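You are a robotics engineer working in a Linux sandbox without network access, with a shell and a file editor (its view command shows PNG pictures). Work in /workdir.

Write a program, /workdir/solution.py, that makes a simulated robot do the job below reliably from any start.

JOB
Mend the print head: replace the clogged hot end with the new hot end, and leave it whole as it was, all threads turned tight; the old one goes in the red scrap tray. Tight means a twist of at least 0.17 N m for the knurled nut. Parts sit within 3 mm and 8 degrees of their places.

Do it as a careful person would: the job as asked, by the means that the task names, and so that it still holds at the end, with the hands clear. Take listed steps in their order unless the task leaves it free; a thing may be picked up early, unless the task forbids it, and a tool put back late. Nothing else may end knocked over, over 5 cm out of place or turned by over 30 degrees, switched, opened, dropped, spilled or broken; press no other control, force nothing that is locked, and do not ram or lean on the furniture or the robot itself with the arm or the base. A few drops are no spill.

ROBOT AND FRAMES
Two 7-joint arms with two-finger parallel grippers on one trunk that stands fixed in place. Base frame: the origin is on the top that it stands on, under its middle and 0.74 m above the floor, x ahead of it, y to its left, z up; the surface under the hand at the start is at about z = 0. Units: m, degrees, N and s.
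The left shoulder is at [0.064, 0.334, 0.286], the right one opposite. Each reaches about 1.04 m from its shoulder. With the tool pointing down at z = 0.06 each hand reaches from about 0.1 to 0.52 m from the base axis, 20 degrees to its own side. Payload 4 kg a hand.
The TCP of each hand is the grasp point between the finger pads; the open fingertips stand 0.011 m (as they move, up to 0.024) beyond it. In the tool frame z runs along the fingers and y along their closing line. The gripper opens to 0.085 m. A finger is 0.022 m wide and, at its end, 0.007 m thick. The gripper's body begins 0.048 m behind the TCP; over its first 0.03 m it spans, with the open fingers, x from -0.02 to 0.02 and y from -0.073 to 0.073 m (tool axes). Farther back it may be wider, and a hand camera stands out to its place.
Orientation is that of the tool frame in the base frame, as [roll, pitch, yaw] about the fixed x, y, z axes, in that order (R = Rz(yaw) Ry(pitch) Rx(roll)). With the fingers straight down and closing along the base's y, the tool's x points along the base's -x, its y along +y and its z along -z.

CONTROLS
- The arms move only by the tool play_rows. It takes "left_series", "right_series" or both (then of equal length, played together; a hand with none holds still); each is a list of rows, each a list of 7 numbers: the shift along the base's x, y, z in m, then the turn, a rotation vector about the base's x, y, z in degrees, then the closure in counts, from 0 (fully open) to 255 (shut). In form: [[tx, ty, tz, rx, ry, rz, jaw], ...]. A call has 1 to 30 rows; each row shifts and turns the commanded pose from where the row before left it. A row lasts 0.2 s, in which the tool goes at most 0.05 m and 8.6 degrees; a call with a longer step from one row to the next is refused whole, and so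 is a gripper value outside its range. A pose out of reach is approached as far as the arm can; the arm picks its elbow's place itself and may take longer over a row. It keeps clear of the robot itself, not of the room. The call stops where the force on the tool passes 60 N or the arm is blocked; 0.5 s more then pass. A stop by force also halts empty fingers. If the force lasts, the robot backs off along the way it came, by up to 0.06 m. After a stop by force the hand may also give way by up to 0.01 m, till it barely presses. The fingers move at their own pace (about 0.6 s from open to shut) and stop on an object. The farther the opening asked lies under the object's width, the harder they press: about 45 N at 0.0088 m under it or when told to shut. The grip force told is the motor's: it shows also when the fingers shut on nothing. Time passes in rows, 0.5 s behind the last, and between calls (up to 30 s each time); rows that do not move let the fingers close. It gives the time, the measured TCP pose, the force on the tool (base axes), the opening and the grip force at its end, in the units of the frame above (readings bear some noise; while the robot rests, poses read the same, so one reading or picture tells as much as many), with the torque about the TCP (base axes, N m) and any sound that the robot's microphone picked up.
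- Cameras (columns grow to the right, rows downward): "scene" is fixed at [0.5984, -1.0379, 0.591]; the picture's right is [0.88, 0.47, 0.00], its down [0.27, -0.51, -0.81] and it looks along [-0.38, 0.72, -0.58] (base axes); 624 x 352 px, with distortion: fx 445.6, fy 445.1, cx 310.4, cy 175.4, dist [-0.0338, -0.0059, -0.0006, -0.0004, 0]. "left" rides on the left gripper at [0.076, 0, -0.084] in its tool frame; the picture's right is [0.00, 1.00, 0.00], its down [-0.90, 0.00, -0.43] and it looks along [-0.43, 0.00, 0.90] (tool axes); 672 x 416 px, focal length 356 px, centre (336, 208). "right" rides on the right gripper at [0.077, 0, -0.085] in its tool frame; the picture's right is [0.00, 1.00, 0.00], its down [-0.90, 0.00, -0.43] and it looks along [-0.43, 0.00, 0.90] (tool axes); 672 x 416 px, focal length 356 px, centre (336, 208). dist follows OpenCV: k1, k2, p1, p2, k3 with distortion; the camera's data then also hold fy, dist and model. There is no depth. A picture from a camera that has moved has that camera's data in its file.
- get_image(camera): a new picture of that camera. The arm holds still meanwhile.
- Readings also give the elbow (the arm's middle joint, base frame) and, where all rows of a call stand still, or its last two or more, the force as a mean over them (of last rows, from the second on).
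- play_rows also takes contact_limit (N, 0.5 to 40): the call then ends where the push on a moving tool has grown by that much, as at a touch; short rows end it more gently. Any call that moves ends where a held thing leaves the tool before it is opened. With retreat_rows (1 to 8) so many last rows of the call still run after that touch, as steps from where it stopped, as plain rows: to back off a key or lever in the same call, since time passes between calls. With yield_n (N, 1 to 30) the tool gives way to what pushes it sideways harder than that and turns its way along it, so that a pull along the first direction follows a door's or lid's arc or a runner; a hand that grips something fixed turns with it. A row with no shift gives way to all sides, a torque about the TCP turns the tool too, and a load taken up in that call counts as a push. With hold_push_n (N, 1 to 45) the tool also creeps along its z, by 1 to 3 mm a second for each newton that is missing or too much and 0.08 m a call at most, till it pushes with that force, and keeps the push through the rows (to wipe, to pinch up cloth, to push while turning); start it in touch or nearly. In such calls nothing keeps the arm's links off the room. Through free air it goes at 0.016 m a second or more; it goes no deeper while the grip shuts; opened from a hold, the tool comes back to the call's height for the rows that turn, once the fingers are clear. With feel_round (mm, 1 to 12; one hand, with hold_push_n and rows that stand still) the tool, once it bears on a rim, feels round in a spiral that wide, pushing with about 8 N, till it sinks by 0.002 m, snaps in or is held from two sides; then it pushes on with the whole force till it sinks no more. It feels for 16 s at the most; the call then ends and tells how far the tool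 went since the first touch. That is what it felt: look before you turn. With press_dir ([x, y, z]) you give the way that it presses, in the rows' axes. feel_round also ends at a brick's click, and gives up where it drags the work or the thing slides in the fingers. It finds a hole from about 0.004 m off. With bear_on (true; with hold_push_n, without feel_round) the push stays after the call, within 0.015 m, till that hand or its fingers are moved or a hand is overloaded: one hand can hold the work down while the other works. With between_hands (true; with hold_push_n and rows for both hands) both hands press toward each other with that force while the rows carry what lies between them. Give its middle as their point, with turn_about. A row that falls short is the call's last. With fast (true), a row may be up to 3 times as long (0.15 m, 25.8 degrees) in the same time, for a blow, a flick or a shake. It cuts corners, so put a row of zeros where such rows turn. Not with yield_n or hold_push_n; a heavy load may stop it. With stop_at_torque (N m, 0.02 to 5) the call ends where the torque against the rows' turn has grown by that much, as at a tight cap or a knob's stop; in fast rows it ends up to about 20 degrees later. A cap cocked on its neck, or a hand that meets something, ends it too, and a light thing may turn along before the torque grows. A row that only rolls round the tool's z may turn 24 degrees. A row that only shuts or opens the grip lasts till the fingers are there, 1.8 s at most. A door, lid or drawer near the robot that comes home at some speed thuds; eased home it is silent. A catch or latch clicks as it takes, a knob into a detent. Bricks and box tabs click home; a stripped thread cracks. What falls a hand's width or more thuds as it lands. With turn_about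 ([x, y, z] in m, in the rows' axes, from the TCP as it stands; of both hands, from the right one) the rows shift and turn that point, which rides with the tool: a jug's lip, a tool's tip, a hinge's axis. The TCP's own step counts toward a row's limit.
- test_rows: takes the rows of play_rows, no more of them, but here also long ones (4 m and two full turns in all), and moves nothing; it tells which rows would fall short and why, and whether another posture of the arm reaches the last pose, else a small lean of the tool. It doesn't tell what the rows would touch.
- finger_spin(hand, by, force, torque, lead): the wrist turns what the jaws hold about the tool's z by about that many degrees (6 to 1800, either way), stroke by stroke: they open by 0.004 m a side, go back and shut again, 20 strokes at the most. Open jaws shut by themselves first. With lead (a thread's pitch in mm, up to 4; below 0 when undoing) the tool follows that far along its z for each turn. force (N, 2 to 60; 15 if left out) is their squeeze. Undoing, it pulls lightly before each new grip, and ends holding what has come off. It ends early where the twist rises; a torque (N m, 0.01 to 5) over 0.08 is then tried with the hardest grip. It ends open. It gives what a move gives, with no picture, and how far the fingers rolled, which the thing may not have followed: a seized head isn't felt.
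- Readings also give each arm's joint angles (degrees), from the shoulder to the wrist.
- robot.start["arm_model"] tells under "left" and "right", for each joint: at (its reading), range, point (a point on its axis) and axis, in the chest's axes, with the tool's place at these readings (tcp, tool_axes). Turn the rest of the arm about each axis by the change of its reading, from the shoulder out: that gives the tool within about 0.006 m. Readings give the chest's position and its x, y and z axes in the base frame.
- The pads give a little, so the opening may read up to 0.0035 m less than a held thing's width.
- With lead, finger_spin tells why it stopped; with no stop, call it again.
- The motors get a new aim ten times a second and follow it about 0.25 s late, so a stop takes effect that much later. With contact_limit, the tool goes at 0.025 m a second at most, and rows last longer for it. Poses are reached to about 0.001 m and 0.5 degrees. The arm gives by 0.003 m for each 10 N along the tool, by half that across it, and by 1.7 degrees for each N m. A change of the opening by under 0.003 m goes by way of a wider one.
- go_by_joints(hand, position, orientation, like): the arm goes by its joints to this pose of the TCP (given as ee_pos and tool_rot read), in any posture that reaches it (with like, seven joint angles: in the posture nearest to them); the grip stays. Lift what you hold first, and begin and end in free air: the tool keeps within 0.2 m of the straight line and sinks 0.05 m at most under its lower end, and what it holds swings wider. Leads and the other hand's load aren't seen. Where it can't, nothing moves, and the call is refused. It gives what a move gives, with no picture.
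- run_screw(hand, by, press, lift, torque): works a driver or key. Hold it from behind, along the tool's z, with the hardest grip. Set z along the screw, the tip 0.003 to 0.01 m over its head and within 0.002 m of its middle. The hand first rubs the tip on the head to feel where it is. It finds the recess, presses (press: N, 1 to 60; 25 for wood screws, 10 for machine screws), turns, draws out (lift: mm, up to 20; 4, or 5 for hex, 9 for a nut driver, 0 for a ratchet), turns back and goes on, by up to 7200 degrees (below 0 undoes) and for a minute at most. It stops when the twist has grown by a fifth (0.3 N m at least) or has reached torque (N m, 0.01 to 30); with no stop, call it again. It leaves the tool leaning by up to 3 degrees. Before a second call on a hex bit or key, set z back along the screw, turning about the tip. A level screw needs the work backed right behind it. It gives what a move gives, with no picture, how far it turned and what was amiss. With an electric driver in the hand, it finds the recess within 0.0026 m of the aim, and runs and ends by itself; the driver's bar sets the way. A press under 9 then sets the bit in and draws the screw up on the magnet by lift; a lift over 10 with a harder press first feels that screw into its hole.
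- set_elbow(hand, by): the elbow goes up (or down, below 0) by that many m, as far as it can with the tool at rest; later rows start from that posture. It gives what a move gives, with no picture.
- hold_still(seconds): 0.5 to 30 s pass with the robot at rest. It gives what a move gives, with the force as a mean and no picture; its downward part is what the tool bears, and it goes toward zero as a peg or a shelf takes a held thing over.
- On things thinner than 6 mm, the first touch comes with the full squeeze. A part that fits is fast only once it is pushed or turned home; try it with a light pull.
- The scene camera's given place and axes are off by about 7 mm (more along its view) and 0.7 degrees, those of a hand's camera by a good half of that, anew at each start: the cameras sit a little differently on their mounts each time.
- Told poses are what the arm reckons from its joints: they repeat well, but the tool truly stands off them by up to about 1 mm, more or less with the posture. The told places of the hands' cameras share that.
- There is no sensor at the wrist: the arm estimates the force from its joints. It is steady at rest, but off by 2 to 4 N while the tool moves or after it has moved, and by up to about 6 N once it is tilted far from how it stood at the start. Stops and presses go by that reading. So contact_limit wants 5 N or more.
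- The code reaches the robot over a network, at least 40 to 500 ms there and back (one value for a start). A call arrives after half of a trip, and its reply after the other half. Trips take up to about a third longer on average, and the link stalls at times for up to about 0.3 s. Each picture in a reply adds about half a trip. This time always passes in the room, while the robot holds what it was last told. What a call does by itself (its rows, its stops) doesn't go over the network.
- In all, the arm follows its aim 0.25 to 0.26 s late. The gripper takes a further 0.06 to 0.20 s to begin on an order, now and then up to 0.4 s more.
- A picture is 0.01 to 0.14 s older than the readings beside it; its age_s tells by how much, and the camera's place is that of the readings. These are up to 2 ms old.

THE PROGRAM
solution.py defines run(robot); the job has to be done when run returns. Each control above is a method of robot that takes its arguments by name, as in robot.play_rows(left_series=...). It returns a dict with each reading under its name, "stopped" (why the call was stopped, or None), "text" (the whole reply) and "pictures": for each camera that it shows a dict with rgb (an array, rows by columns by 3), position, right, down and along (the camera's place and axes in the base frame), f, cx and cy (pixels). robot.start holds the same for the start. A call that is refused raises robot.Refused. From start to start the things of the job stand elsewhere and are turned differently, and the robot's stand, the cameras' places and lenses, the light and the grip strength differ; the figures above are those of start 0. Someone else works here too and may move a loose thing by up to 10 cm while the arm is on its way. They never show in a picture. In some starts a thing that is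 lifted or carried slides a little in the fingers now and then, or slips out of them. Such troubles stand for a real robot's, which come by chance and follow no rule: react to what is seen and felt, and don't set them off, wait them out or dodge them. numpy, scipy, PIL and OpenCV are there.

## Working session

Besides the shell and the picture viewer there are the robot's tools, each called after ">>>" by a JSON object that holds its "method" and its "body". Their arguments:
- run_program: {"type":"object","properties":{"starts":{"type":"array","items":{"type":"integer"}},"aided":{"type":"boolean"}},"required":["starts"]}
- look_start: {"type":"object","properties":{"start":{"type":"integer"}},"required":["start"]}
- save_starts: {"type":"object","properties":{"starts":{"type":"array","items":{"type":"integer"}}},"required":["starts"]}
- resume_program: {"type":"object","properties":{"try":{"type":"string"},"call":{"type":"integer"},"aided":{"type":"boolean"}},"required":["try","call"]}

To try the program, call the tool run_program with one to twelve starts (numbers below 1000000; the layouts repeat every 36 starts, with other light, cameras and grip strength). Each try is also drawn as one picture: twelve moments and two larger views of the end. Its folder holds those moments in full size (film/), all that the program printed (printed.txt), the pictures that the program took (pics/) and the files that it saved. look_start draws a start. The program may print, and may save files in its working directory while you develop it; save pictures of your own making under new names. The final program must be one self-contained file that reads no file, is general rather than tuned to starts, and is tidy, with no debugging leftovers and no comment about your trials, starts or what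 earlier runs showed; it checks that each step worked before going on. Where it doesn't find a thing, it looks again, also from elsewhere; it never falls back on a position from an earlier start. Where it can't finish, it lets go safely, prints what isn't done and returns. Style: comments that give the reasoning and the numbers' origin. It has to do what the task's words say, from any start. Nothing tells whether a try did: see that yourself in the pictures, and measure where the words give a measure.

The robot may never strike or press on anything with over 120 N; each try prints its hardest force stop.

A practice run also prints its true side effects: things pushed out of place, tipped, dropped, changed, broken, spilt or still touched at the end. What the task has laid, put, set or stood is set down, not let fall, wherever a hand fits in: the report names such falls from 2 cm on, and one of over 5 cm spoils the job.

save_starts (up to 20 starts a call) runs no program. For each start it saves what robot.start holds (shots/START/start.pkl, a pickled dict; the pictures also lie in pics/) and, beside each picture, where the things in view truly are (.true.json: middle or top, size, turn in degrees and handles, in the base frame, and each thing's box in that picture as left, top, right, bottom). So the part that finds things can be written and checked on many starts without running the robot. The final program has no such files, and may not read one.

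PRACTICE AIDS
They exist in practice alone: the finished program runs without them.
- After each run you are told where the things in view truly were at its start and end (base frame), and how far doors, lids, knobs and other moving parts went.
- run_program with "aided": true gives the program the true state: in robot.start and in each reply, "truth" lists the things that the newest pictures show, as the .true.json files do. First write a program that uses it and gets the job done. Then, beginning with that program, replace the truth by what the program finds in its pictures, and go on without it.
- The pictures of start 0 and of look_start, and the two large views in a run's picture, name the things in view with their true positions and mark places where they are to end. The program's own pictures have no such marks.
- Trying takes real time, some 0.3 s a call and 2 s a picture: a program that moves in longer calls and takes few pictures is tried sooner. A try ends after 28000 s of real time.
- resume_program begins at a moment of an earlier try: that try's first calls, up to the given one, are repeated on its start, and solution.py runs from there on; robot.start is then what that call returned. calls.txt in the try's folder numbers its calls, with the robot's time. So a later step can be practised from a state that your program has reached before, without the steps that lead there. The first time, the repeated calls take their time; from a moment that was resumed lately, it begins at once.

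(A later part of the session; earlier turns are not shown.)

```bash
cd /workdir && wc -l src/*.py && cat mk.sh && cat dbg.py && cat xdrop.py
```

```text
   95 src/10_geom.py
   95 src/20_models.py
   88 src/25_things.py
  298 src/30_vision.py
   75 src/35_survey.py
  172 src/40_arm.py
  225 src/45_room.py
   98 src/50_mover.py
  175 src/55_finder.py
  236 src/60_handler.py
  267 src/70_job.py
 1824 total
#!/bin/bash
# usage: mk.sh [extra files]   builds solution.py with the development hooks
cd /workdir; cat src/*.py dbg.py "$@" > solution.py; cd /tmp && python3 -c "import sys; sys.path.insert(0,'/workdir'); import solution"


# ======================= development hooks =======================
import pickle, time, os, sys, traceback
RESUME = None
np.set_printoptions(suppress=True)
_log = open('log.txt', 'w')
def log(*a): print(*a, file=_log, flush=True)
def ps(T):
    return 'None' if T is None else '%s y%.1f t%.1f' % ((T[:3, 3] * 1000).round(1).tolist(), bearing(T[:, 0]), tilt(T))
def hs(H):
    R = H @ turn(x=180); return '%s lean %.1f roll %.1f' % ((H[:3, 3] * 1000).round(2).tolist(), np.degrees(np.arctan2(R[0, 2], R[2, 2])), np.degrees(np.arcsin(R[1, 2])))
class Spy:
    def __init__(s, r): s.r = r; s.start = r.start; s.Refused = r.Refused; s.n = 0; s.t = 0; s.truth = None; s.pics = 0
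    def __reduce__(s): return (_spy, ())
    def __getattr__(s, n):
        if n.startswith('__'): raise AttributeError(n)
        def f(**k):
            o = getattr(s.r, n)(**k); s.n += 1; s.t = o.get('time') or s.t; s.last = o
            if n == 'get_image': s.truth = o.get('truth'); s.pics += 1; s.pic = o['pictures'][k['camera']]
            else:
                ex = [x for x in o['text'].split('\n') if not x.startswith(('left_', 'right_', 'chest', 'time', 'every row')) and 'joints allow' not in x]
                h = k.get('hand') or ('left' if 'left_series' in k else 'right')
                if ex: log('      #%d t%.0f %s' % (s.n, s.t, n), '; '.join(ex).replace("the force on the tool changed by as much as was asked; the commanded pose now lies on the row's line, as far along as the tool got", 'touch')[:260], *([o[h + '_ee_pos'], 'w', o[h + '_grip_width'], 'F', o[h + '_force'], 'T', o[h + '_wrist_torque']] if 'left_force' in o else []))
            return o
        return f
def _spy(): return SPY
def hook(owner, name, after=None, before=None):
    old = owner[name] if isinstance(owner, dict) else getattr(owner, name)
    def new(*a, **k):
        if before: before(*a, **k)
        t0 = time.process_time(); r = old(*a, **k)
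        if after: after(r, time.process_time() - t0, *a, **k)
        return r
    new.__name__ = name
    owner.__setitem__(name, new) if isinstance(owner, dict) else setattr(owner, name, new)
def _pic(v, dt, arm):
    v.n = SPY.pics; p = dict(SPY.pic); p['rgb'] = cv2.imencode('.png', p['rgb'])[1]
    pickle.dump(dict(pic=p, job=JOB, arm=arm, truth=SPY.truth), open('p%03d.pkl' % v.n, 'wb'))
hook(Arm, 'picture', _pic)
def _fit(r, dt, s, pose, *a):
    if len(s.views) == 1: log('      tracked p%d like %.2f (ov %.2f sup %.2f) moved %s %.1f deg' % (s.views[0].n, r[0], s.overlap(r[1]), s.support(r[1]), ((r[1] - pose)[:3, 3] * 1000).round(1), angle_between(r[1], pose)))
hook(Sighting, 'tracked', _fit)
hook(Finder, 'measure_hold', lambda r, dt, s, arm, *a: log('    hold', arm.part.name, hs(arm.hold)))
hook(Finder, 'check', lambda r, dt, s, arm, part, *a: log('    check', part.name, ps(part.pose), '| seat', ps(None if part.seat is None else inverse(part.seat) @ part.pose)))
_NAME={'first nut':'knurled nut','second nut':'knurled nut','fan guard':'fan guard','fan':'head fan','clamp':'hot end clamp','clogged hot end':'clogged hot end','new hot end':'hot end'}
_CEN={'clogged hot end':[0,-.0078,.008],'new hot end':[0,-.0044,.008]}
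def _true(part, near):
    T = SPY.truth or []; T = T['things'] if isinstance(T, dict) else T
    t = [t for t in T if t['name'] == _NAME[part.name]]
    if not t: return 'unseen'
    t = min(t, key=lambda t: np.linalg.norm(t['centre'] - near)); return 'TRUE %s y%s t%s' % ([round(c * 1000) for c in t['centre']], t.get('yaw'), t.get('tilt', 0))
def _exam(r, dt, s, part, pt):
    c = apply(part.pose, np.array(_CEN.get(part.name, part.middle))) if r else pt
    log('    examine p%d' % SPY.pics, part.name, r, '%.2f' % _BF[0], (c * 1000).round().astype(int).tolist(), 'y%.0f t%.0f' % (bearing(part.pose[:, 0]), tilt(part.pose)) if r else '', _true(part, c), 'cpu %.1f' % dt)
hook(Finder, 'examine', _exam)
_BF = [0]
def _bf(r, dt, e):
    if r: _BF[0] = r[0][0]
hook(globals(), 'best_first', _bf)
hook(Finder, 'check_tray', lambda r, dt, s, v: log('    tray', ps(s.room.tray)))
hook(Arm, 'home_in', lambda r, dt, arm, g: log('    homed', r, ((arm.pose - g)[:3, 3] * 1000).round(1)))
hook(Finder, 'find_tray', lambda r, dt, s, v: log('    tray', ps(s.room.tray)))
def _lab(r, dt, s, part, pose, view):
    if part.shape is FAN and tilt(pose) < 20: log('    label', [round(float(hub_label(view, pose @ turn(z=y)) @ s.fan_label), 2) for y in range(0, 360, 90)])
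hook(Finder, 'by_label', _lab)
hook(Handler, 'way_to_open', lambda r, dt, s, part: log('    DRAG', part.name, ps(part.pose), r[:2, 3].round(3)))
hook(Handler, 'first_leg', lambda r, dt, s, part, pose, *a: log('    no grip', part.name, ps(pose)) if r is None else log('    grip', part.name, r[0].name, r[0].posture(pose @ r[1]).round(2), 'to', ps(r[3]), 'cpu %.1f' % dt))
hook(Handler, 'choose_place', lambda r, dt, s, arm, *a: log('    place', ps(r[1]), len(r[0].poses), 'cpu %.1f' % dt))
hook(Handler, 'lower', lambda r, dt, s, arm, tool, *a: log('    lower short %.1f off %s' % (r * 1000, ((arm.pose - tool)[:2, 3] * 1000).round(1))))
hook(Handler, 'lift', before=lambda s, arm, part, hold: log('    lift', part.name, 'w', arm.opening, hs(hold)))
hook(globals(), 'find_leaflet', lambda r, dt, *a: log('    leaflet %.2f' % r[0], ps(r[1]), 'cpu %.1f' % dt))
hook(globals(), 'calibrate', lambda r, dt, arm, views, head=None: r is None or log('    head', ps(r), 'mount', (arm.mount[:3, 3] * 1000).round(1), 'sup', [round(v.support(HEAD, r, v.fingers), 2) for v in views]))
def _played(r, dt, arm, path, **k):
    d, a = np.linalg.norm((arm.pose - path[-1])[:3, 3]), angle_between(arm.pose, path[-1])
    if not r and (d > 0.003 or a > 2): log('      OFF after play #%d' % SPY.n, arm.name, ((arm.pose - path[-1])[:3, 3] * 1000).round(1), '%.1f deg' % a, len(path), SPY.last[arm.name + '_joint angles'], SPY.last[arm.name + '_force'])
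hook(Arm, 'play', _played)
hook(Arm, 'open_to', lambda r, dt, arm, o: o or log('    shut #%d' % SPY.n, arm.opening, SPY.last[arm.name + '_grip_force']))
_print = print
def print(*a, **k):
    _print(*a, **k)
    if 'file' not in k: _print('PRINT', *a, file=_log, flush=True)
_shapes = {k: v for k, v in globals().items() if isinstance(v, Shape)}
def _shape(k): return _shapes[k]
Shape.__reduce__ = lambda s: (_shape, ([k for k, v in _shapes.items() if v is s][0],))
import types
_m = types.ModuleType('sol'); sys.modules['sol'] = _m
for _k, _v in list(globals().items()):
    if getattr(_v, '__module__', None) == __name__ and isinstance(_v, (type, types.FunctionType)): _v.__module__ = 'sol'; setattr(_m, _k, _v)
_init, _steps, _attempt, _run = Job.__init__, Job.steps, Job.attempt, run
def init(s, robot):
    global JOB
    if RESUME: s.__dict__.update(pickle.load(open(RESUME, 'rb')).__dict__); s.room.arms = s.arms; s.room.__dict__.pop('posts', 0)
    else: _init(s, robot); s.done = 0
    JOB = s
def attempt(s, action, *a):
    log('STEP', s.done, action.__name__, *[p.name for p in a], 'call', SPY.n, 't %.0f' % SPY.t, 'cpu %.0f' % time.process_time())
    pickle.dump(s, open('job%02d.pkl' % s.done, 'wb'))
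    r = _attempt(s, action, *a); s.done += 1
    return r
Job.__init__, Job.attempt, Job.steps = init, attempt, lambda s: _steps(s)[s.done:]
def run(robot):
    global SPY
    SPY = Spy(robot)
    try: _run(SPY)
    except SystemExit: pass
    except Exception: log(traceback.format_exc()); raise
    log('END call', SPY.n, 't %.0f' % SPY.t, 'cpu %.0f' % time.process_time())
# development only: opens the fingers now and then, to practise finding dropped parts
_rng = np.random.default_rng(int(time.time() * 1000) % 100000 + os.getpid()); _play0 = Arm.play; _DROPS = {}
def _play(arm, path, **k):
    if arm.part and len(path) > 3 and _DROPS.get(JOB.done, 0) < 1 and _rng.random() < 0.012 * len(path):
        _DROPS[JOB.done] = 1; n = _rng.integers(2, len(path))
        if _play0(arm, path[:n], **k): return True
        log('DROP', arm.part.name, ps(arm.pose @ arm.hold)); jaw = arm.jaw
        arm.set_jaw(arm.opening + 0.006); _play0(arm, path[n - 1:n + 2]); arm.jaw = jaw
        return _play0(arm, [arm.pose] * 3) or _play0(arm, [arm.pose] + list(path[n + 2:]), **k)
    return _play0(arm, path, **k)
_play.__name__ = 'play'; Arm.play = _play
```

```bash
cd /workdir && cat src/10_geom.py src/20_models.py src/25_things.py
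```

```text
import itertools
from types import SimpleNamespace

import cv2
import numpy as np
from scipy import ndimage
from scipy.spatial import ConvexHull
from scipy.spatial.transform import Rotation

MM = 0.001
UP = np.array([0.0, 0.0, 1.0])


class Trouble(Exception):
    """A step did not work; the caller may try it again."""


# ---------------------------------------------------------------------------
# Poses: 4x4 matrices, metres and degrees
# ---------------------------------------------------------------------------

def shift(x=0.0, y=0.0, z=0.0):
    pose = np.eye(4)
    pose[:3, 3] = x, y, z
    return pose


def turn(x=0.0, y=0.0, z=0.0):
    """The turn by a rotation vector in degrees."""
    pose = np.eye(4)
    pose[:3, :3] = cv2.Rodrigues(np.radians([x, y, z]))[0]
    return pose


def nudge(six):
    """A small motion: three shifts in mm, then a rotation vector in degrees."""
    pose = turn(*six[3:])
    pose[:3, 3] = np.asarray(six[:3]) * MM
    return pose


def inverse(pose):
    return np.linalg.inv(pose)


def apply(pose, points):
    """Points moved by a pose, or by each of a stack of poses."""
    if pose.ndim > 2:
        return points @ pose[..., :3, :3].swapaxes(-1, -2) + pose[..., None, :3, 3]
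    return points @ pose[:3, :3].T + pose[:3, 3]


def raised(pose, by):
    return shift(z=by) @ pose


def at_height(pose, z):
    return raised(pose, z - pose[2, 3])


def turn_between(a, b):
    """Rotation vector (base axes, degrees) that takes pose a's axes to b's."""
    return Rotation.from_matrix(b[:3, :3] @ a[:3, :3].T).as_rotvec(degrees=True)


def wrap(degrees, period=360.0):
    return (degrees + period / 2) % period - period / 2


def bearing(vector):
    return np.degrees(np.arctan2(vector[1], vector[0]))


def tilt(pose):
    """Angle of a pose's z axis from straight up."""
    return np.degrees(np.arccos(np.clip(pose[2, 2], -1, 1)))


def apart(a, b):
    """Level distance between poses."""
    return np.linalg.norm(a[..., :2, 3] - b[..., :2, 3], axis=-1)


def angle_between(a, b):
    return np.degrees(np.arccos(np.clip(((a * b)[..., :3, :3].sum(axis=(-1, -2)) - 1) / 2, -1, 1)))


def unit(vectors):
    return vectors / (np.linalg.norm(vectors, axis=-1, keepdims=True) + 1e-12)


def best_first(entries):
    return sorted(entries, key=lambda entry: -entry[0])


# ---------------------------------------------------------------------------
# Shapes. Sizes are in mm, measured in the hand cameras' pictures.
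# ---------------------------------------------------------------------------

def rectangle(x0, x1, y0, y1):
    return np.array([[x0, y0], [x1, y0], [x1, y1], [x0, y1]], float)


def circle(radius, x=0.0, y=0.0, corners=24):
    angles = np.arange(corners) * 2 * np.pi / corners
    return np.c_[x + radius * np.cos(angles), y + radius * np.sin(angles)]


def edge_samples(a, b, face_a, face_b, smooth=False):
    """Rows of (point, direction, the two faces' normals, smooth), 1.5 mm apart."""
    count = int(np.clip(np.linalg.norm(b - a) / (1.5 * MM), 1, 36))
    points = a + np.outer((np.arange(count) + 0.5) / count, b - a)
    return np.c_[points, np.tile([*unit(b - a), *face_a, *face_b, smooth], (count, 1))]


class Prism:
    """An anticlockwise outline drawn out from low to high along an axis.

    The outline is in (x, y) for the axis z and in (x, z) for the axis y. A prism
    that is not sharp hides what is behind it but offers no edges to fit.
    """

    def __init__(self, colour, outline, low, high, axis='z', sharp=True):
        order = [0, 1, 2] if axis == 'z' else [0, 2, 1]
        count = len(outline)
        ends = [np.c_[outline, np.full(count, h)][:, order] * MM for h in (low, high)]
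        step = np.roll(outline, -1, axis=0) - outline
        walls = unit(np.c_[step[:, 1], -step[:, 0], np.zeros(count)][:, order])
        cap = UP[order]
        self.colour = colour
        self.corners = np.vstack(ends)
        self.planes = np.unique(ConvexHull(self.corners).equations.round(7), axis=0)
        self.edges = []
        for i in range(count if sharp else 0):
            j = (i + 1) % count
            self.edges += [
                edge_samples(ends[0][i], ends[0][j], walls[i], -cap),
                edge_samples(ends[1][i], ends[1][j], walls[i], cap),
                edge_samples(ends[0][j], ends[1][j], walls[i], walls[j], walls[i] @ walls[j] > 0.8)]

    def hides(self, eye, points):
        """Whether the sight lines to the points pass through it, 0.2 mm deep or more."""
        normals = self.planes[:, :3]
        height = points @ normals.T + self.planes[:, 3] + 0.2 * MM
        climb = (eye - points) @ normals.T
        cut = -height / np.where(np.abs(climb) < 1e-12, 1e-12, climb)
        enters = np.where(climb < 0, cut, 0).max(axis=1)
        leaves = np.where(climb >= 0, cut, 1).min(axis=1)
        return enters < leaves


def mark(outline, z, facing=1):
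    """Edges of a hole, ring or label on a level face."""
    points = np.c_[outline, np.full(len(outline), z)] * MM
    return [edge_samples(a, b, facing * UP, facing * UP)
            for a, b in zip(points, np.roll(points, -1, axis=0))]


class Shape:
    """A rigid thing made of prisms, with marks on its faces."""

    def __init__(self, prisms, marks=()):
        self.prisms = prisms
        self.edges = np.vstack([e for p in prisms for e in p.edges] + [e for m in marks for e in m])
        self.corners = np.vstack([p.corners for p in prisms])
        self.splits = np.cumsum([len(p.corners) for p in prisms])[:-1]
        self.lows = np.array([p.corners.min(axis=0) for p in prisms])
        self.highs = np.array([p.corners.max(axis=0) for p in prisms])
        self.low, self.high = self.lows.min(axis=0), self.highs.max(axis=0)

    def far_to_near(self, eye):
        """The prisms' order for painting: upward if they are a stack, else by distance."""
        middles = (self.lows + self.highs) / 2
        if np.ptp(middles[:, 2]) > 5 * MM:
            return np.argsort(-np.abs(middles[:, 2] - eye[2]))
        return np.argsort(-np.linalg.norm(middles - eye, axis=1))

    def hides(self, eye, points):
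        return np.any([p.hides(eye, points) for p in self.prisms], axis=0)

    def visible_edges(self, eye):
        """Points and directions of the edges seen from the eye, all in its own frame."""
        sight = eye - self.edges[:, :3]
        front_a = (sight * self.edges[:, 6:9]).sum(axis=1) > 0
        front_b = (sight * self.edges[:, 9:12]).sum(axis=1) > 0
        edges = self.edges[np.where(self.edges[:, 12] > 0, front_a != front_b, front_a | front_b)]
        edges = edges[~self.hides(eye, edges[:, :3])]
        return edges[:, :3], edges[:, 3:6]


ANY, PALE, DARK, YELLOW, TEAL, BLUE, RED, BROWN = range(1, 9)


def square(half):
    return rectangle(-half, half, -half, half)


def hot_end_shape(fin_colour, block_colour, nozzle):
    """Origin under the middle of the eight fins; the nozzle points along -y."""
    fins = [Prism(fin_colour, rectangle(-11, 11, y - 1.05, y + 1.05), 0, 16)
            for y in range(-14, 15, 4)]
    return Shape(fins + [
        Prism(fin_colour, circle(5, 0, 8, 12), -15, 15, 'y', sharp=False),
        Prism(fin_colour, circle(5, 0, 8, 12), 15, 21.8, 'y'),
        Prism(fin_colour, circle(7, 0, 8), 21.8, 25.4, 'y'),
        Prism(BLUE, circle(3.3, 0, 8, 12), 25.4, 29.3, 'y'),
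        Prism(block_colour, rectangle(-9.4, 9.4, -31.3, -19.9), 1, 15),
        nozzle])


STUDS = [(-20, -20), (20, 20)]
CORNER_HOLES = [circle(3, x, y, 12) for x in (-20, 20) for y in (-20, 20)]

NEW_HOT_END = hot_end_shape(RED, BLUE, Prism(ANY, circle(3.5, 0, 8, 6), -38, -31.3, 'y', sharp=False))
OLD_HOT_END = hot_end_shape(BROWN, DARK, Prism(DARK, circle(7.5, 0, 8, 8), -45, -31.3, 'y', sharp=False))
NUT = Shape([Prism(YELLOW, circle(12.1), 4.8, 13.3), Prism(YELLOW, circle(5.5), 0, 4.8),
             Prism(None, circle(5.5), 13.3, 14, sharp=False)],
            [mark(circle(2.95), 14), mark(circle(2.95), 0, -1)])
GUARD = Shape([Prism(YELLOW, square(25), 0, 9)],
              [mark(outline, 9) for outline in CORNER_HOLES + [circle(22.1, corners=60)]])
FAN = Shape([Prism(DARK, square(24.9), 0, 15), Prism(PALE, circle(10), 14.9, 15, sharp=False)],
            [mark(circle(10.1, corners=40), 15)]
            + [mark(outline, z, facing) for z, facing in ((15, 1), (0, -1))
               for outline in CORNER_HOLES + [circle(23.1, corners=60)]])
# The clamp is a bridge: two cheeks and two cross pieces with a window between them.
CLAMP = Shape([Prism(None, np.array([[-25.9, 0], [-15.5, 0], [-15.5, 16.5], [15.5, 16.5], [15.5, 0],
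                                     [25.9, 0], [25.9, 22], [-25.9, 22]]), -25.9, 25.9, 'y')]
              + [Prism(TEAL, rectangle(x, x + 10.4, -25.9, 25.9), 0, 22, sharp=False) for x in (-25.9, 15.5)]
              + [Prism(TEAL, rectangle(-15.5, 15.5, y, y + 14.9), 16.5, 22, sharp=False) for y in (-25.9, 11)],
              [mark(rectangle(-15.4, 15.4, -11, 11), 22), mark(rectangle(-15.4, 15.4, -11, 11), 16.5, -1)]
              + [mark(circle(3.2, *stud, 12), z, facing) for stud in STUDS for z, facing in ((22, 1), (0, -1))])
TRAY = Shape([Prism(RED, rectangle(-49, 49, -64, 64), 0, 22)])
TRAY_FLOOR = 4 * MM

# Heights of the parts' undersides in the assembled head, and of the studs' tips.
HOT_END_Z, CLAMP_Z, FAN_Z, GUARD_Z, NUT_Z, STUD_TIP_Z = 36, 36, 58, 73, 82, 92

# The head's frame lies on the table under its middle, x along the rail. Only what
# looks the same after half a turn is modelled; the old hot end tells the way round.
CARRIAGE_PRISMS = ([Prism(DARK, rectangle(x, x + 88, -9.8, 9.8), 3, 23) for x in (-130, 42)]
                   + [Prism(ANY, rectangle(-42, 42, -50, 50), 26, 30, sharp=False),
                      Prism(TEAL, square(26), 30, CLAMP_Z)])
BOLTS = [mark(circle(3.6, x, y, 12), 33.7) for x in (-33.8, 33.8) for y in (-22, 22)]
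CARRIAGE = Shape(CARRIAGE_PRISMS, BOLTS)
HEAD = Shape(CARRIAGE_PRISMS
             + [Prism(TEAL, square(26), CLAMP_Z, FAN_Z, sharp=False),
                Prism(DARK, square(25), FAN_Z, GUARD_Z, sharp=False),
                Prism(YELLOW, square(25), GUARD_Z, NUT_Z)]
             + [Prism(YELLOW, circle(12.1, *stud), NUT_Z + 4.8, NUT_Z + 13.3) for stud in STUDS],
             BOLTS + [mark(outline, NUT_Z) for outline in CORNER_HOLES + [circle(22.1, corners=60)]]
             + [mark(circle(2.95, *stud, 12), NUT_Z + 14) for stud in STUDS])
STUD_SHAPE = Shape([Prism(ANY, circle(2.5, *stud, 8), CLAMP_Z, STUD_TIP_Z) for stud in STUDS])

# The leaflet is an A3 sheet that leans back; its frame is the middle of its foot.
SHEET = Shape([Prism(ANY, rectangle(-210, 210, 0, 297), -4, 0)])
SHEET_LEAN = turn(x=62)


def tip_reach(opening):
    """How far the fingertips stand beyond the TCP: they swing on links of 57 mm."""
    return np.sqrt(0.05715 ** 2 - (opening / 2 - 0.0052) ** 2) - 0.0325


def finger_prisms(outline, inner, outer, sharp=True):
    return [Prism(ANY, outline, inner, outer, 'y', sharp), Prism(ANY, outline, -outer, -inner, 'y', sharp)]


def finger_shape(opening):
    """The two pads in the tool's frame, exactly, and roughly the links behind them."""
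    tip, gap = tip_reach(opening) / MM, opening / 2 / MM
    pad = np.array([[-10.9, -37.4], [10.9, -37.4], [10.9, -4.2], [9.7, -1.2],
                    [6.7, 0], [-6.7, 0], [-9.7, -1.2], [-10.9, -4.2]]) + [0, tip]
    return Shape(finger_prisms(pad, gap, gap + 6.7)
                 + finger_prisms(rectangle(-8, 8, tip - 40, tip - 9), gap + 7, gap + 14, False)
                 + finger_prisms(rectangle(-14, 14, tip - 70, tip - 43), gap + 1, gap + 26, False)
                 + finger_prisms(rectangle(-14, 14, tip - 70, tip - 46), gap + 26, gap + 60, False))
```

```bash
cd /workdir && cat src/30_vision.py src/35_survey.py
```

```text
# ---------------------------------------------------------------------------
# Seeing: colours find a thing roughly, edges place it to a fraction of a pixel
# ---------------------------------------------------------------------------

def sample(image, uv):
    """Bilinear values at a two-dimensional array of pixel places."""
    return cv2.remap(image, uv.astype(np.float32), None, cv2.INTER_LINEAR, borderMode=cv2.BORDER_REPLICATE)


def grown(mask, pixels):
    return cv2.dilate(mask.astype(np.uint8), np.ones((2 * pixels + 1,) * 2, np.uint8)) > 0


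def told_camera(picture):
    pose = shift(*picture['position'])
    pose[:3, :3] = Rotation.from_matrix(np.c_[picture['right'], picture['down'], picture['along']]).as_matrix()
    return pose


class View:
    """One picture with its camera, balanced so that the table is white."""

    def __init__(self, picture, arm=None):
        self.focal = np.array([picture['f'], picture.get('fy', picture['f'])])
        self.centre = np.array([picture['cx'], picture['cy']]) - 0.5
        rgb = np.ascontiguousarray(picture['rgb'])
        if picture.get('dist') is not None:
            lens = np.array([[self.focal[0], 0, self.centre[0]], [0, self.focal[1], self.centre[1]], [0, 0, 1]])
            straight = cv2.initUndistortRectifyMap(lens, np.asarray(picture['dist'], float), None, lens,
                                                   rgb.shape[1::-1], cv2.CV_32FC2)[0]
            rgb = sample(rgb, straight)
        self.size = np.array(rgb.shape[1::-1])
        # Table, walls and floor are all pale and fill the brighter half of every picture.
        pixels = rgb[::4, ::4].reshape(-1, 3)
        white = np.median(pixels[pixels.min(axis=1) >= np.percentile(pixels.min(axis=1), 50)], axis=0)
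        self.image = cv2.GaussianBlur((rgb / np.maximum(white, 1)).astype(np.float32), (0, 0), 0.7)
        self.colours = self._colours()
        # A hand's camera is placed by the tool's reading and the mount as last measured.
        self.arm, self.told = arm, told_camera(picture)
        self.fingers = np.zeros(self.colours.shape, bool)
        if arm:
            self.tool, self.opening = arm.pose, arm.opening
            self.mask_fingers()

    def mask_fingers(self):
        self.fingers = grown(self.cover(finger_shape(self.opening), self.tool), 4)

    def _colours(self):
        hue, saturation, value = cv2.split(cv2.cvtColor(self.image, cv2.COLOR_RGB2HSV))
        colours = np.where(value < 0.55, DARK, PALE).astype(np.uint8)
        vivid = (saturation > 0.36) & (saturation * value > 0.07)
        for colour, low, high in ((RED, -25, 7), (BROWN, 7, 26), (YELLOW, 26, 80),
                                  (TEAL, 160, 205), (BLUE, 205, 250)):
            colours[vivid & ((hue - low) % 360 < high - low)] = colour
        return colours

    @property
    def camera(self):
        return self.tool @ self.arm.mount if self.arm else self.told

    def project(self, points, camera=None):
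        local = apply(inverse(self.camera if camera is None else camera), points)
        return local[..., :2] / np.maximum(local[..., 2:], 0.01) * self.focal + self.centre

    def on_level(self, uv, z):
        """Where the sight line through a pixel meets a level plane."""
        camera = self.camera
        ray = camera[:3, :3] @ np.r_[(uv - self.centre) / self.focal, 1]
        return camera[:3, 3] + ray * (z - camera[2, 3]) / min(ray[2], -0.05)

    def shows(self, uv, hidden):
        """Which pixel places are in the picture and not hidden."""
        inside = np.all((uv > 3) & (uv < self.size - 4), axis=-1)
        index = np.where(inside[..., None], uv + 0.5, 0).astype(int)
        return inside & ~hidden[index[..., 1], index[..., 0]]

    def paint(self, shape, pose):
        """The colours that a shape would show, far prisms first; 0 beside it."""
        canvas = np.zeros(self.colours.shape, np.uint8)
        camera = inverse(pose) @ self.camera
        uv = np.clip(self.project(shape.corners, camera) * 8, -1e5, 1e5).astype(np.int32)
        outlines = np.split(uv, shape.splits)
        for i in shape.far_to_near(camera[:3, 3]):
            if shape.prisms[i].colour:
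                cv2.fillConvexPoly(canvas, cv2.convexHull(outlines[i]), shape.prisms[i].colour, shift=3)
        return canvas

    def cover(self, shape, pose):
        return self.paint(shape, pose) > 0

    def overlap(self, shape, pose, hidden):
        """From 0 to 1, how well the colours on and round a shape agree with it."""
        canvas = self.paint(shape, pose)
        left, top, width, height = cv2.boundingRect(canvas)
        rim = max(2, min(width, height) // 7)
        window = np.s_[max(top - rim, 0):top + height + rim, max(left - rim, 0):left + width + rim]
        canvas, colours = canvas[window], self.colours[window]
        counted = (~hidden[window] | (canvas == colours)) & ~self.fingers[window]
        counted &= grown(canvas, rim) & (canvas != ANY)
        table = np.bincount(canvas[counted] * 9 + colours[counted], minlength=81).reshape(9, 9)
        # A pale table round a thing says nothing against the thing's own pale patches.
        table[0, PALE] = 0
        painted, agreed = table.sum(axis=1)[PALE:], np.diag(table)[PALE:]
        if painted.sum() < max(12, 0.4 * np.count_nonzero(canvas > ANY)):
            return 0.0
        union = painted + table.sum(axis=0)[PALE:] - agreed
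        return float(np.average(agreed / np.maximum(union, 1), weights=np.sqrt(painted)))

    def patches(self, colours, hidden, z):
        """Middle (on the level z) and area (m^2) of each patch of these colours."""
        mask = (np.isin(self.colours, colours) & ~hidden).astype(np.uint8)
        mask = cv2.morphologyEx(mask, cv2.MORPH_OPEN, np.ones((2, 2), np.uint8))
        gap = int(np.clip(0.005 * self.focal[0] / self.camera[2, 3], 1, 11)) | 1
        mask = cv2.morphologyEx(mask, cv2.MORPH_CLOSE, np.ones((gap, gap), np.uint8))
        _, _, stats, middles = cv2.connectedComponentsWithStats(mask)
        for pixels, uv in zip(stats[1:, cv2.CC_STAT_AREA], middles[1:]):
            if pixels >= 12:
                point = self.on_level(uv, z)
                yield point, pixels * (apply(inverse(self.camera), point)[2] / self.focal[0]) ** 2

    def edge_pixels(self, shape, pose, camera, hidden):
        """A shape's visible edge points, their pixel places and their normals there."""
        camera = inverse(pose) @ camera
        points, along = shape.visible_edges(camera[:3, 3])
        uv = self.project(points, camera)
        tangents = unit(self.project(points + along * 1e-4, camera) - uv)
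        shown = self.shows(uv, hidden)
        return points[shown], uv[shown], tangents[shown, ::-1] * [-1, 1]

    def nearest_edges(self, uv, normals, reach):
        """Offset along each normal to the nearest clear edge; NaN where there is none."""
        if not len(uv):
            return np.zeros(0)
        steps = np.arange(-reach - 1, reach + 1.01, 0.5)
        line = uv[:, None] + steps[:, None] * normals[:, None]
        beside = (normals[:, ::-1] * [-1.5, 1.5])[:, None]
        profile = sum(sample(self.image, line + k * beside) for k in (-1, 0, 1)) / 3
        slope = np.linalg.norm(profile[:, 2:] - profile[:, :-2], axis=2)
        before, peak, after, steps = slope[:, :-2], slope[:, 1:-1], slope[:, 2:], steps[2:-2]
        merit = np.where((peak >= before) & (peak > after) & (peak > 0.03),
                         np.sqrt(peak) * np.exp(-0.5 * (steps / (0.6 * reach)) ** 2), 0)
        best = np.arange(len(uv)), merit.argmax(axis=1)
        bend = np.minimum(before[best] - 2 * peak[best] + after[best], -1e-9)
        return np.where(merit[best] > 0, steps[best[1]] + 0.25 * (before[best] - after[best]) / bend, np.nan)

    def support(self, shape, pose, hidden):
        """The share of a shape's visible edges that the picture has within a pixel."""
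        _, uv, normals = self.edge_pixels(shape, pose, self.camera, hidden)
        offsets = np.nan_to_num(self.nearest_edges(uv, normals, 2), nan=9)
        return float(np.exp(-(offsets / 1.0) ** 2).sum() / max(len(uv), 20))


def fit_edges(arrange, spread, reaches=(5, 3.5, 2.5, 2, 2)):
    """The numbers for which modelled edges lie best on the pictures' edges.

    arrange(numbers) lists (view, shape, pose, camera, hidden); spread is how far from
    zero each number is expected. Gauss-Newton steps, with stray edges weighed down.
    """
    spread = np.asarray(spread, float)
    numbers = np.zeros(len(spread))
    for reach in reaches:
        varied = [arrange(numbers + step) for step in np.eye(len(spread)) * 0.01]
        slopes, offsets = [], []
        for i, (view, shape, pose, camera, hidden) in enumerate(arrange(numbers)):
            points, uv, normals = view.edge_pixels(shape, pose, camera, hidden)
            offset = view.nearest_edges(uv, normals, reach)
            found = ~np.isnan(offset)
            moved = [view.project(apply(v[i][2], points), v[i][3]) - uv for v in varied]
            slopes.append(np.einsum('kni,ni->nk', moved, normals)[found] / 0.01)
            offsets.append(offset[found])
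        slopes, offsets = np.vstack(slopes), np.concatenate(offsets)
        change = np.zeros(len(spread))
        for _ in range(4):
            # Neighbouring points share their errors, so each counts as a quarter.
            weights = 0.25 / (1 + ((offsets - slopes @ change) / (0.3 * reach)) ** 2)
            change = np.linalg.solve(slopes.T * weights @ slopes + np.diag(spread ** -2),
                                     slopes.T @ (weights * offsets) - numbers / spread ** 2)
        numbers = numbers + change
    return numbers


def moved_about(pivot, six, pose):
    """A pose after a small motion that is given in the axes of, and about, a pivot."""
    return pivot @ nudge(six) @ inverse(pivot) @ pose


def fit_pose(sights, shape, pose, spread, pivot=None):
    """A pose refined on the edges in (view, hidden) pairs."""
    pivot = shift(*pose[:3, 3]) if pivot is None else pivot
    six = fit_edges(lambda six: [(view, shape, moved_about(pivot, six, pose), view.camera, hidden)
                                 for view, hidden in sights], spread)
    return moved_about(pivot, six, pose)


def climb(merit, pose, steps, pivot=None, halvings=3):
    """Pattern search from a pose for a better merit; steps of 0 are left out."""
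    pivot = shift(*pose[:3, 3]) if pivot is None else pivot
    moves = [sign * step for step in np.diag(np.asarray(steps, float)) if step.any() for sign in (1, -1)]
    six, best = np.zeros(6), merit(pose)
    for scale in 0.5 ** np.arange(halvings + 1):
        for _ in range(8):
            before = best
            for move in moves:
                value = merit(moved_about(pivot, six + scale * move, pose))
                if value > best:
                    six, best = six + scale * move, value
            if best == before:
                break
    return best, moved_about(pivot, six, pose)


def lying(shape, attitude, middle, floor=0.0):
    """The pose of a shape that lies on a floor in this attitude, its middle over a point."""
    corners = apply(attitude, shape.corners)
    centre = apply(attitude, (shape.low + shape.high) / 2)
    return shift(middle[0] - centre[0], middle[1] - centre[1], floor - corners[:, 2].min()) @ attitude


def find_by_colour(view, hidden, shape, colours, attitudes):
    """(overlap, pose) for each patch of about the shape's size that is mostly in view, the best first."""
    size = np.sort(shape.high - shape.low)
    found = []
    for point, area in view.patches(colours, hidden, size[0] / 2):
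        if 0.25 * size[0] * size[1] < area < 3 * size[1] * size[2]:
            found.append(best_attitude(view, hidden, shape, [lying(shape, attitude, point) for attitude in attitudes]))
    return best_first((overlap, pose) for overlap, pose in found
                      if view.shows(view.project(apply(pose, shape.corners)), view.fingers).mean() > 0.6)


def best_attitude(view, hidden, shape, poses):
    """(overlap, pose): the likeliest of the poses are shifted and turned to their best."""
    def merit(pose):
        return view.overlap(shape, pose, hidden)
    return best_first(climb(merit, pose, [4, 4, 0, 0, 0, 6]) for pose in sorted(poses, key=merit)[-4:])[0]


def rough_mount(views):
    """A hand camera's mount, to about a millimetre, from where the pads show.

    The mounts differ by some 4 mm across the view and over a centimetre along it, so
    all such shifts are tried for the one that lays the pads' edges on strong slopes.
    """
    first = views[0]
    mount = inverse(first.tool) @ first.told
    nothing = np.zeros_like(first.fingers)
    points, _, normals = first.edge_pixels(finger_shape(first.opening), np.eye(4), mount, nothing)
    across, along = np.arange(-11, 11.1, 0.75), np.arange(-24, 24.1, 1.5)
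    shifts = np.array(list(itertools.product(across, across, along))) * MM
    slopes = [np.dstack(np.gradient(cv2.GaussianBlur(view.image.mean(axis=2), (0, 0), 1.2))[::-1])
              for view in views]
    merits = []
    for some in np.array_split(shifts, 10):
        uv = first.project(apply(inverse(mount), points) - some[:, None], np.eye(4))
        merits.append(sum(np.sqrt(np.abs((sample(slope, uv) * normals).sum(axis=2))).mean(axis=1)
                          for slope in slopes))
    return mount @ shift(*shifts[np.concatenate(merits).argmax()])


def calibrate(arm, views, head=None):
    """Measures the camera's mount on the pads and, if given, on the head, whose pose it returns."""
    mount = arm.mount

    def arrange(numbers):
        sights = []
        for view in views:
            camera = view.tool @ mount @ nudge(numbers[:6])
            sights.append((view, pads[view], view.tool, camera, np.zeros_like(view.fingers)))
            if head is not None:
                sights.append((view, HEAD, head @ nudge(numbers[6:]), camera, view.fingers))
        return sights

    pads = {view: finger_shape(view.opening) for view in views}
    numbers = fit_edges(arrange, [3, 3, 3, 0.3, 0.3, 0.3, 5, 5, 1, 0.01, 0.01, 3])
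    arm.mount = mount @ nudge(numbers[:6])
    for view in views:
        view.mask_fingers()
    return None if head is None else head @ nudge(numbers[6:])


def find_heads(views):
    """Poses of what may be the head, the best first: it has a yellow top and is in the robot's reach."""
    found = []
    for view in views:
        for point, area in view.patches([YELLOW], view.fingers, NUT_Z * MM):
            if 0.0006 < area < 0.008 and point[0] > 0.1 and np.hypot(*point[:2]) < 0.7:
                poses = [shift(*point[:2]) @ turn(z=yaw) for yaw in range(0, 180, 10)]
                found.append(best_attitude(view, view.fingers, HEAD, poses))
    return [pose for overlap, pose in best_first(found) if overlap > 0.5]


def nozzle_brightness(views, head):
    """How bright it is where the old hot end's black nozzle would stick out of the head."""
    points = np.array(list(itertools.product((-3, 0, 3), range(-42, -31, 2), [47]))) * MM
    return np.median(np.concatenate([
        sample(view.image.mean(axis=2), view.project(apply(head, points))[None])[0]
        [~HEAD.hides(apply(inverse(head), view.camera[:3, 3]), points)] for view in views]))


# How dark the leaflet's print is, in tenths, in cells of 15 mm.
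LEAFLET_PRINT = np.float32([['.123456789'.index(cell) for cell in row] for row in '''
    1233321233331.........111111 121111.121111221...112112222
    12.....12..13541..1444112353 .1.....1....111.....11111222
    .1..............12.....12111 124451....451...5661..155521
    ...13421.3641..15661..267511 .....123435421323541..145311
    .......223443232444214455521 .........1124511122432345331
    12...1121..1341...1112223331 12...2431..155.......111111.
    ............................ ...............1252.........
    ..1662...1.23.25673..2134211 ..2661..14.11...235424356442
    ..1442...3441....112111221.1 124553.114552...11111111...1
    24555314455531111111211111.1 2222222223332222333333332222'''.split()])


def print_likeness(view, poses, cell):
    """For each pose of the leaflet, its print's correlation with the view, times the share seen."""
    x, y = np.meshgrid(np.arange(-210, 210, cell) + cell / 2, np.arange(300, 0, -cell) - cell / 2)
    printed = cv2.resize(LEAFLET_PRINT, x.shape[::-1], interpolation=cv2.INTER_AREA).ravel()
    points = apply(poses @ SHEET_LEAN, np.c_[x.ravel(), y.ravel(), np.zeros(x.size)] * MM)
    distance = np.linalg.norm(points.mean(axis=(0, 1)) - view.camera[:3, 3])
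    blurred = cv2.GaussianBlur(view.image.min(axis=2), (0, 0), 0.3 * cell * MM * view.focal[0] / distance)
    uv = view.project(points)
    shown = view.shows(uv, view.fingers)
    seen, printed = (unit(shown * (dark - np.sum(dark * shown, 1, keepdims=True) / (shown.sum(1)[:, None] + 1e-6)))
                     for dark in (-sample(blurred, uv), printed))
    return (seen * printed).sum(axis=1) * shown.mean(axis=1)


def find_leaflet(views, near):
    """(likeness, pose) of the leaflet within 0.4 m of a point: a coarse search, then fine ones."""
    def best_round(pose, offsets, yaws, cell):
        poses = pose @ np.array([shift(x, y) for x in offsets for y in offsets])
        for yaw in yaws:
            likeness = sum(print_likeness(view, poses @ turn(z=yaw), cell) for view in views)
            yield likeness.max(), poses[likeness.argmax()] @ turn(z=yaw)

    coarse = best_first(best_round(shift(*near[:2]), np.linspace(-0.4, 0.4, 41), range(0, 360, 10), 30))
    return best_first(entry for _, pose in coarse[:4]
                      for entry in best_round(pose, np.linspace(-0.02, 0.02, 9), range(-8, 9, 2), 15))[0]


class BareTable:
    """Where the views show bare table round the head.

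    The table is pale and smooth. The floor beyond its edge is pale too, but speckled.
    The robot is as white as the table, so sight lines through its posts do not count.
    """
    CELL, RADIUS = 0.003, 0.36

    def __init__(self, views, head, posts):
        steps = np.arange(-self.RADIUS, self.RADIUS + self.CELL, self.CELL)
        x, y = np.meshgrid(steps, steps)
        self.grid = np.dstack([x, y, 0 * x]) + head[:3, 3] * [1, 1, 0]
        bare, seen = np.zeros((2, *x.shape))
        for view in views:
            fine, coarse = (cv2.GaussianBlur(view.image.mean(axis=2), (0, 0), sigma) for sigma in (0.8, 2.5))
            rough = cv2.blur(np.abs(fine - coarse), (9, 9))
            plain = (view.colours == PALE) & (rough < max(0.012, 3 * np.percentile(rough, 25)))
            uv = view.project(self.grid)
            shown = view.shows(uv, view.fingers)
            for on_the_way in np.linspace(self.grid, view.camera[:3, 3], 20, endpoint=False):
                shown &= np.min(list(distances(posts, on_the_way)), axis=0) > 0
            bare += shown * sample(plain.astype(np.float32), uv)
            seen += shown
        self.margins = ndimage.distance_transform_edt((bare > 0.3 * seen) & (np.hypot(x, y) < self.RADIUS)) * self.CELL

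    def margin(self, points):
        """How far bare table extends round each point."""
        cells = ((points - self.grid[0, 0]) / self.CELL).round().astype(int).clip(0, len(self.grid) - 1)
        return self.margins[cells[..., 1], cells[..., 0]]

    def places(self):
        return self.grid[::6, ::6][self.margins[::6, ::6] > 0.012]
```

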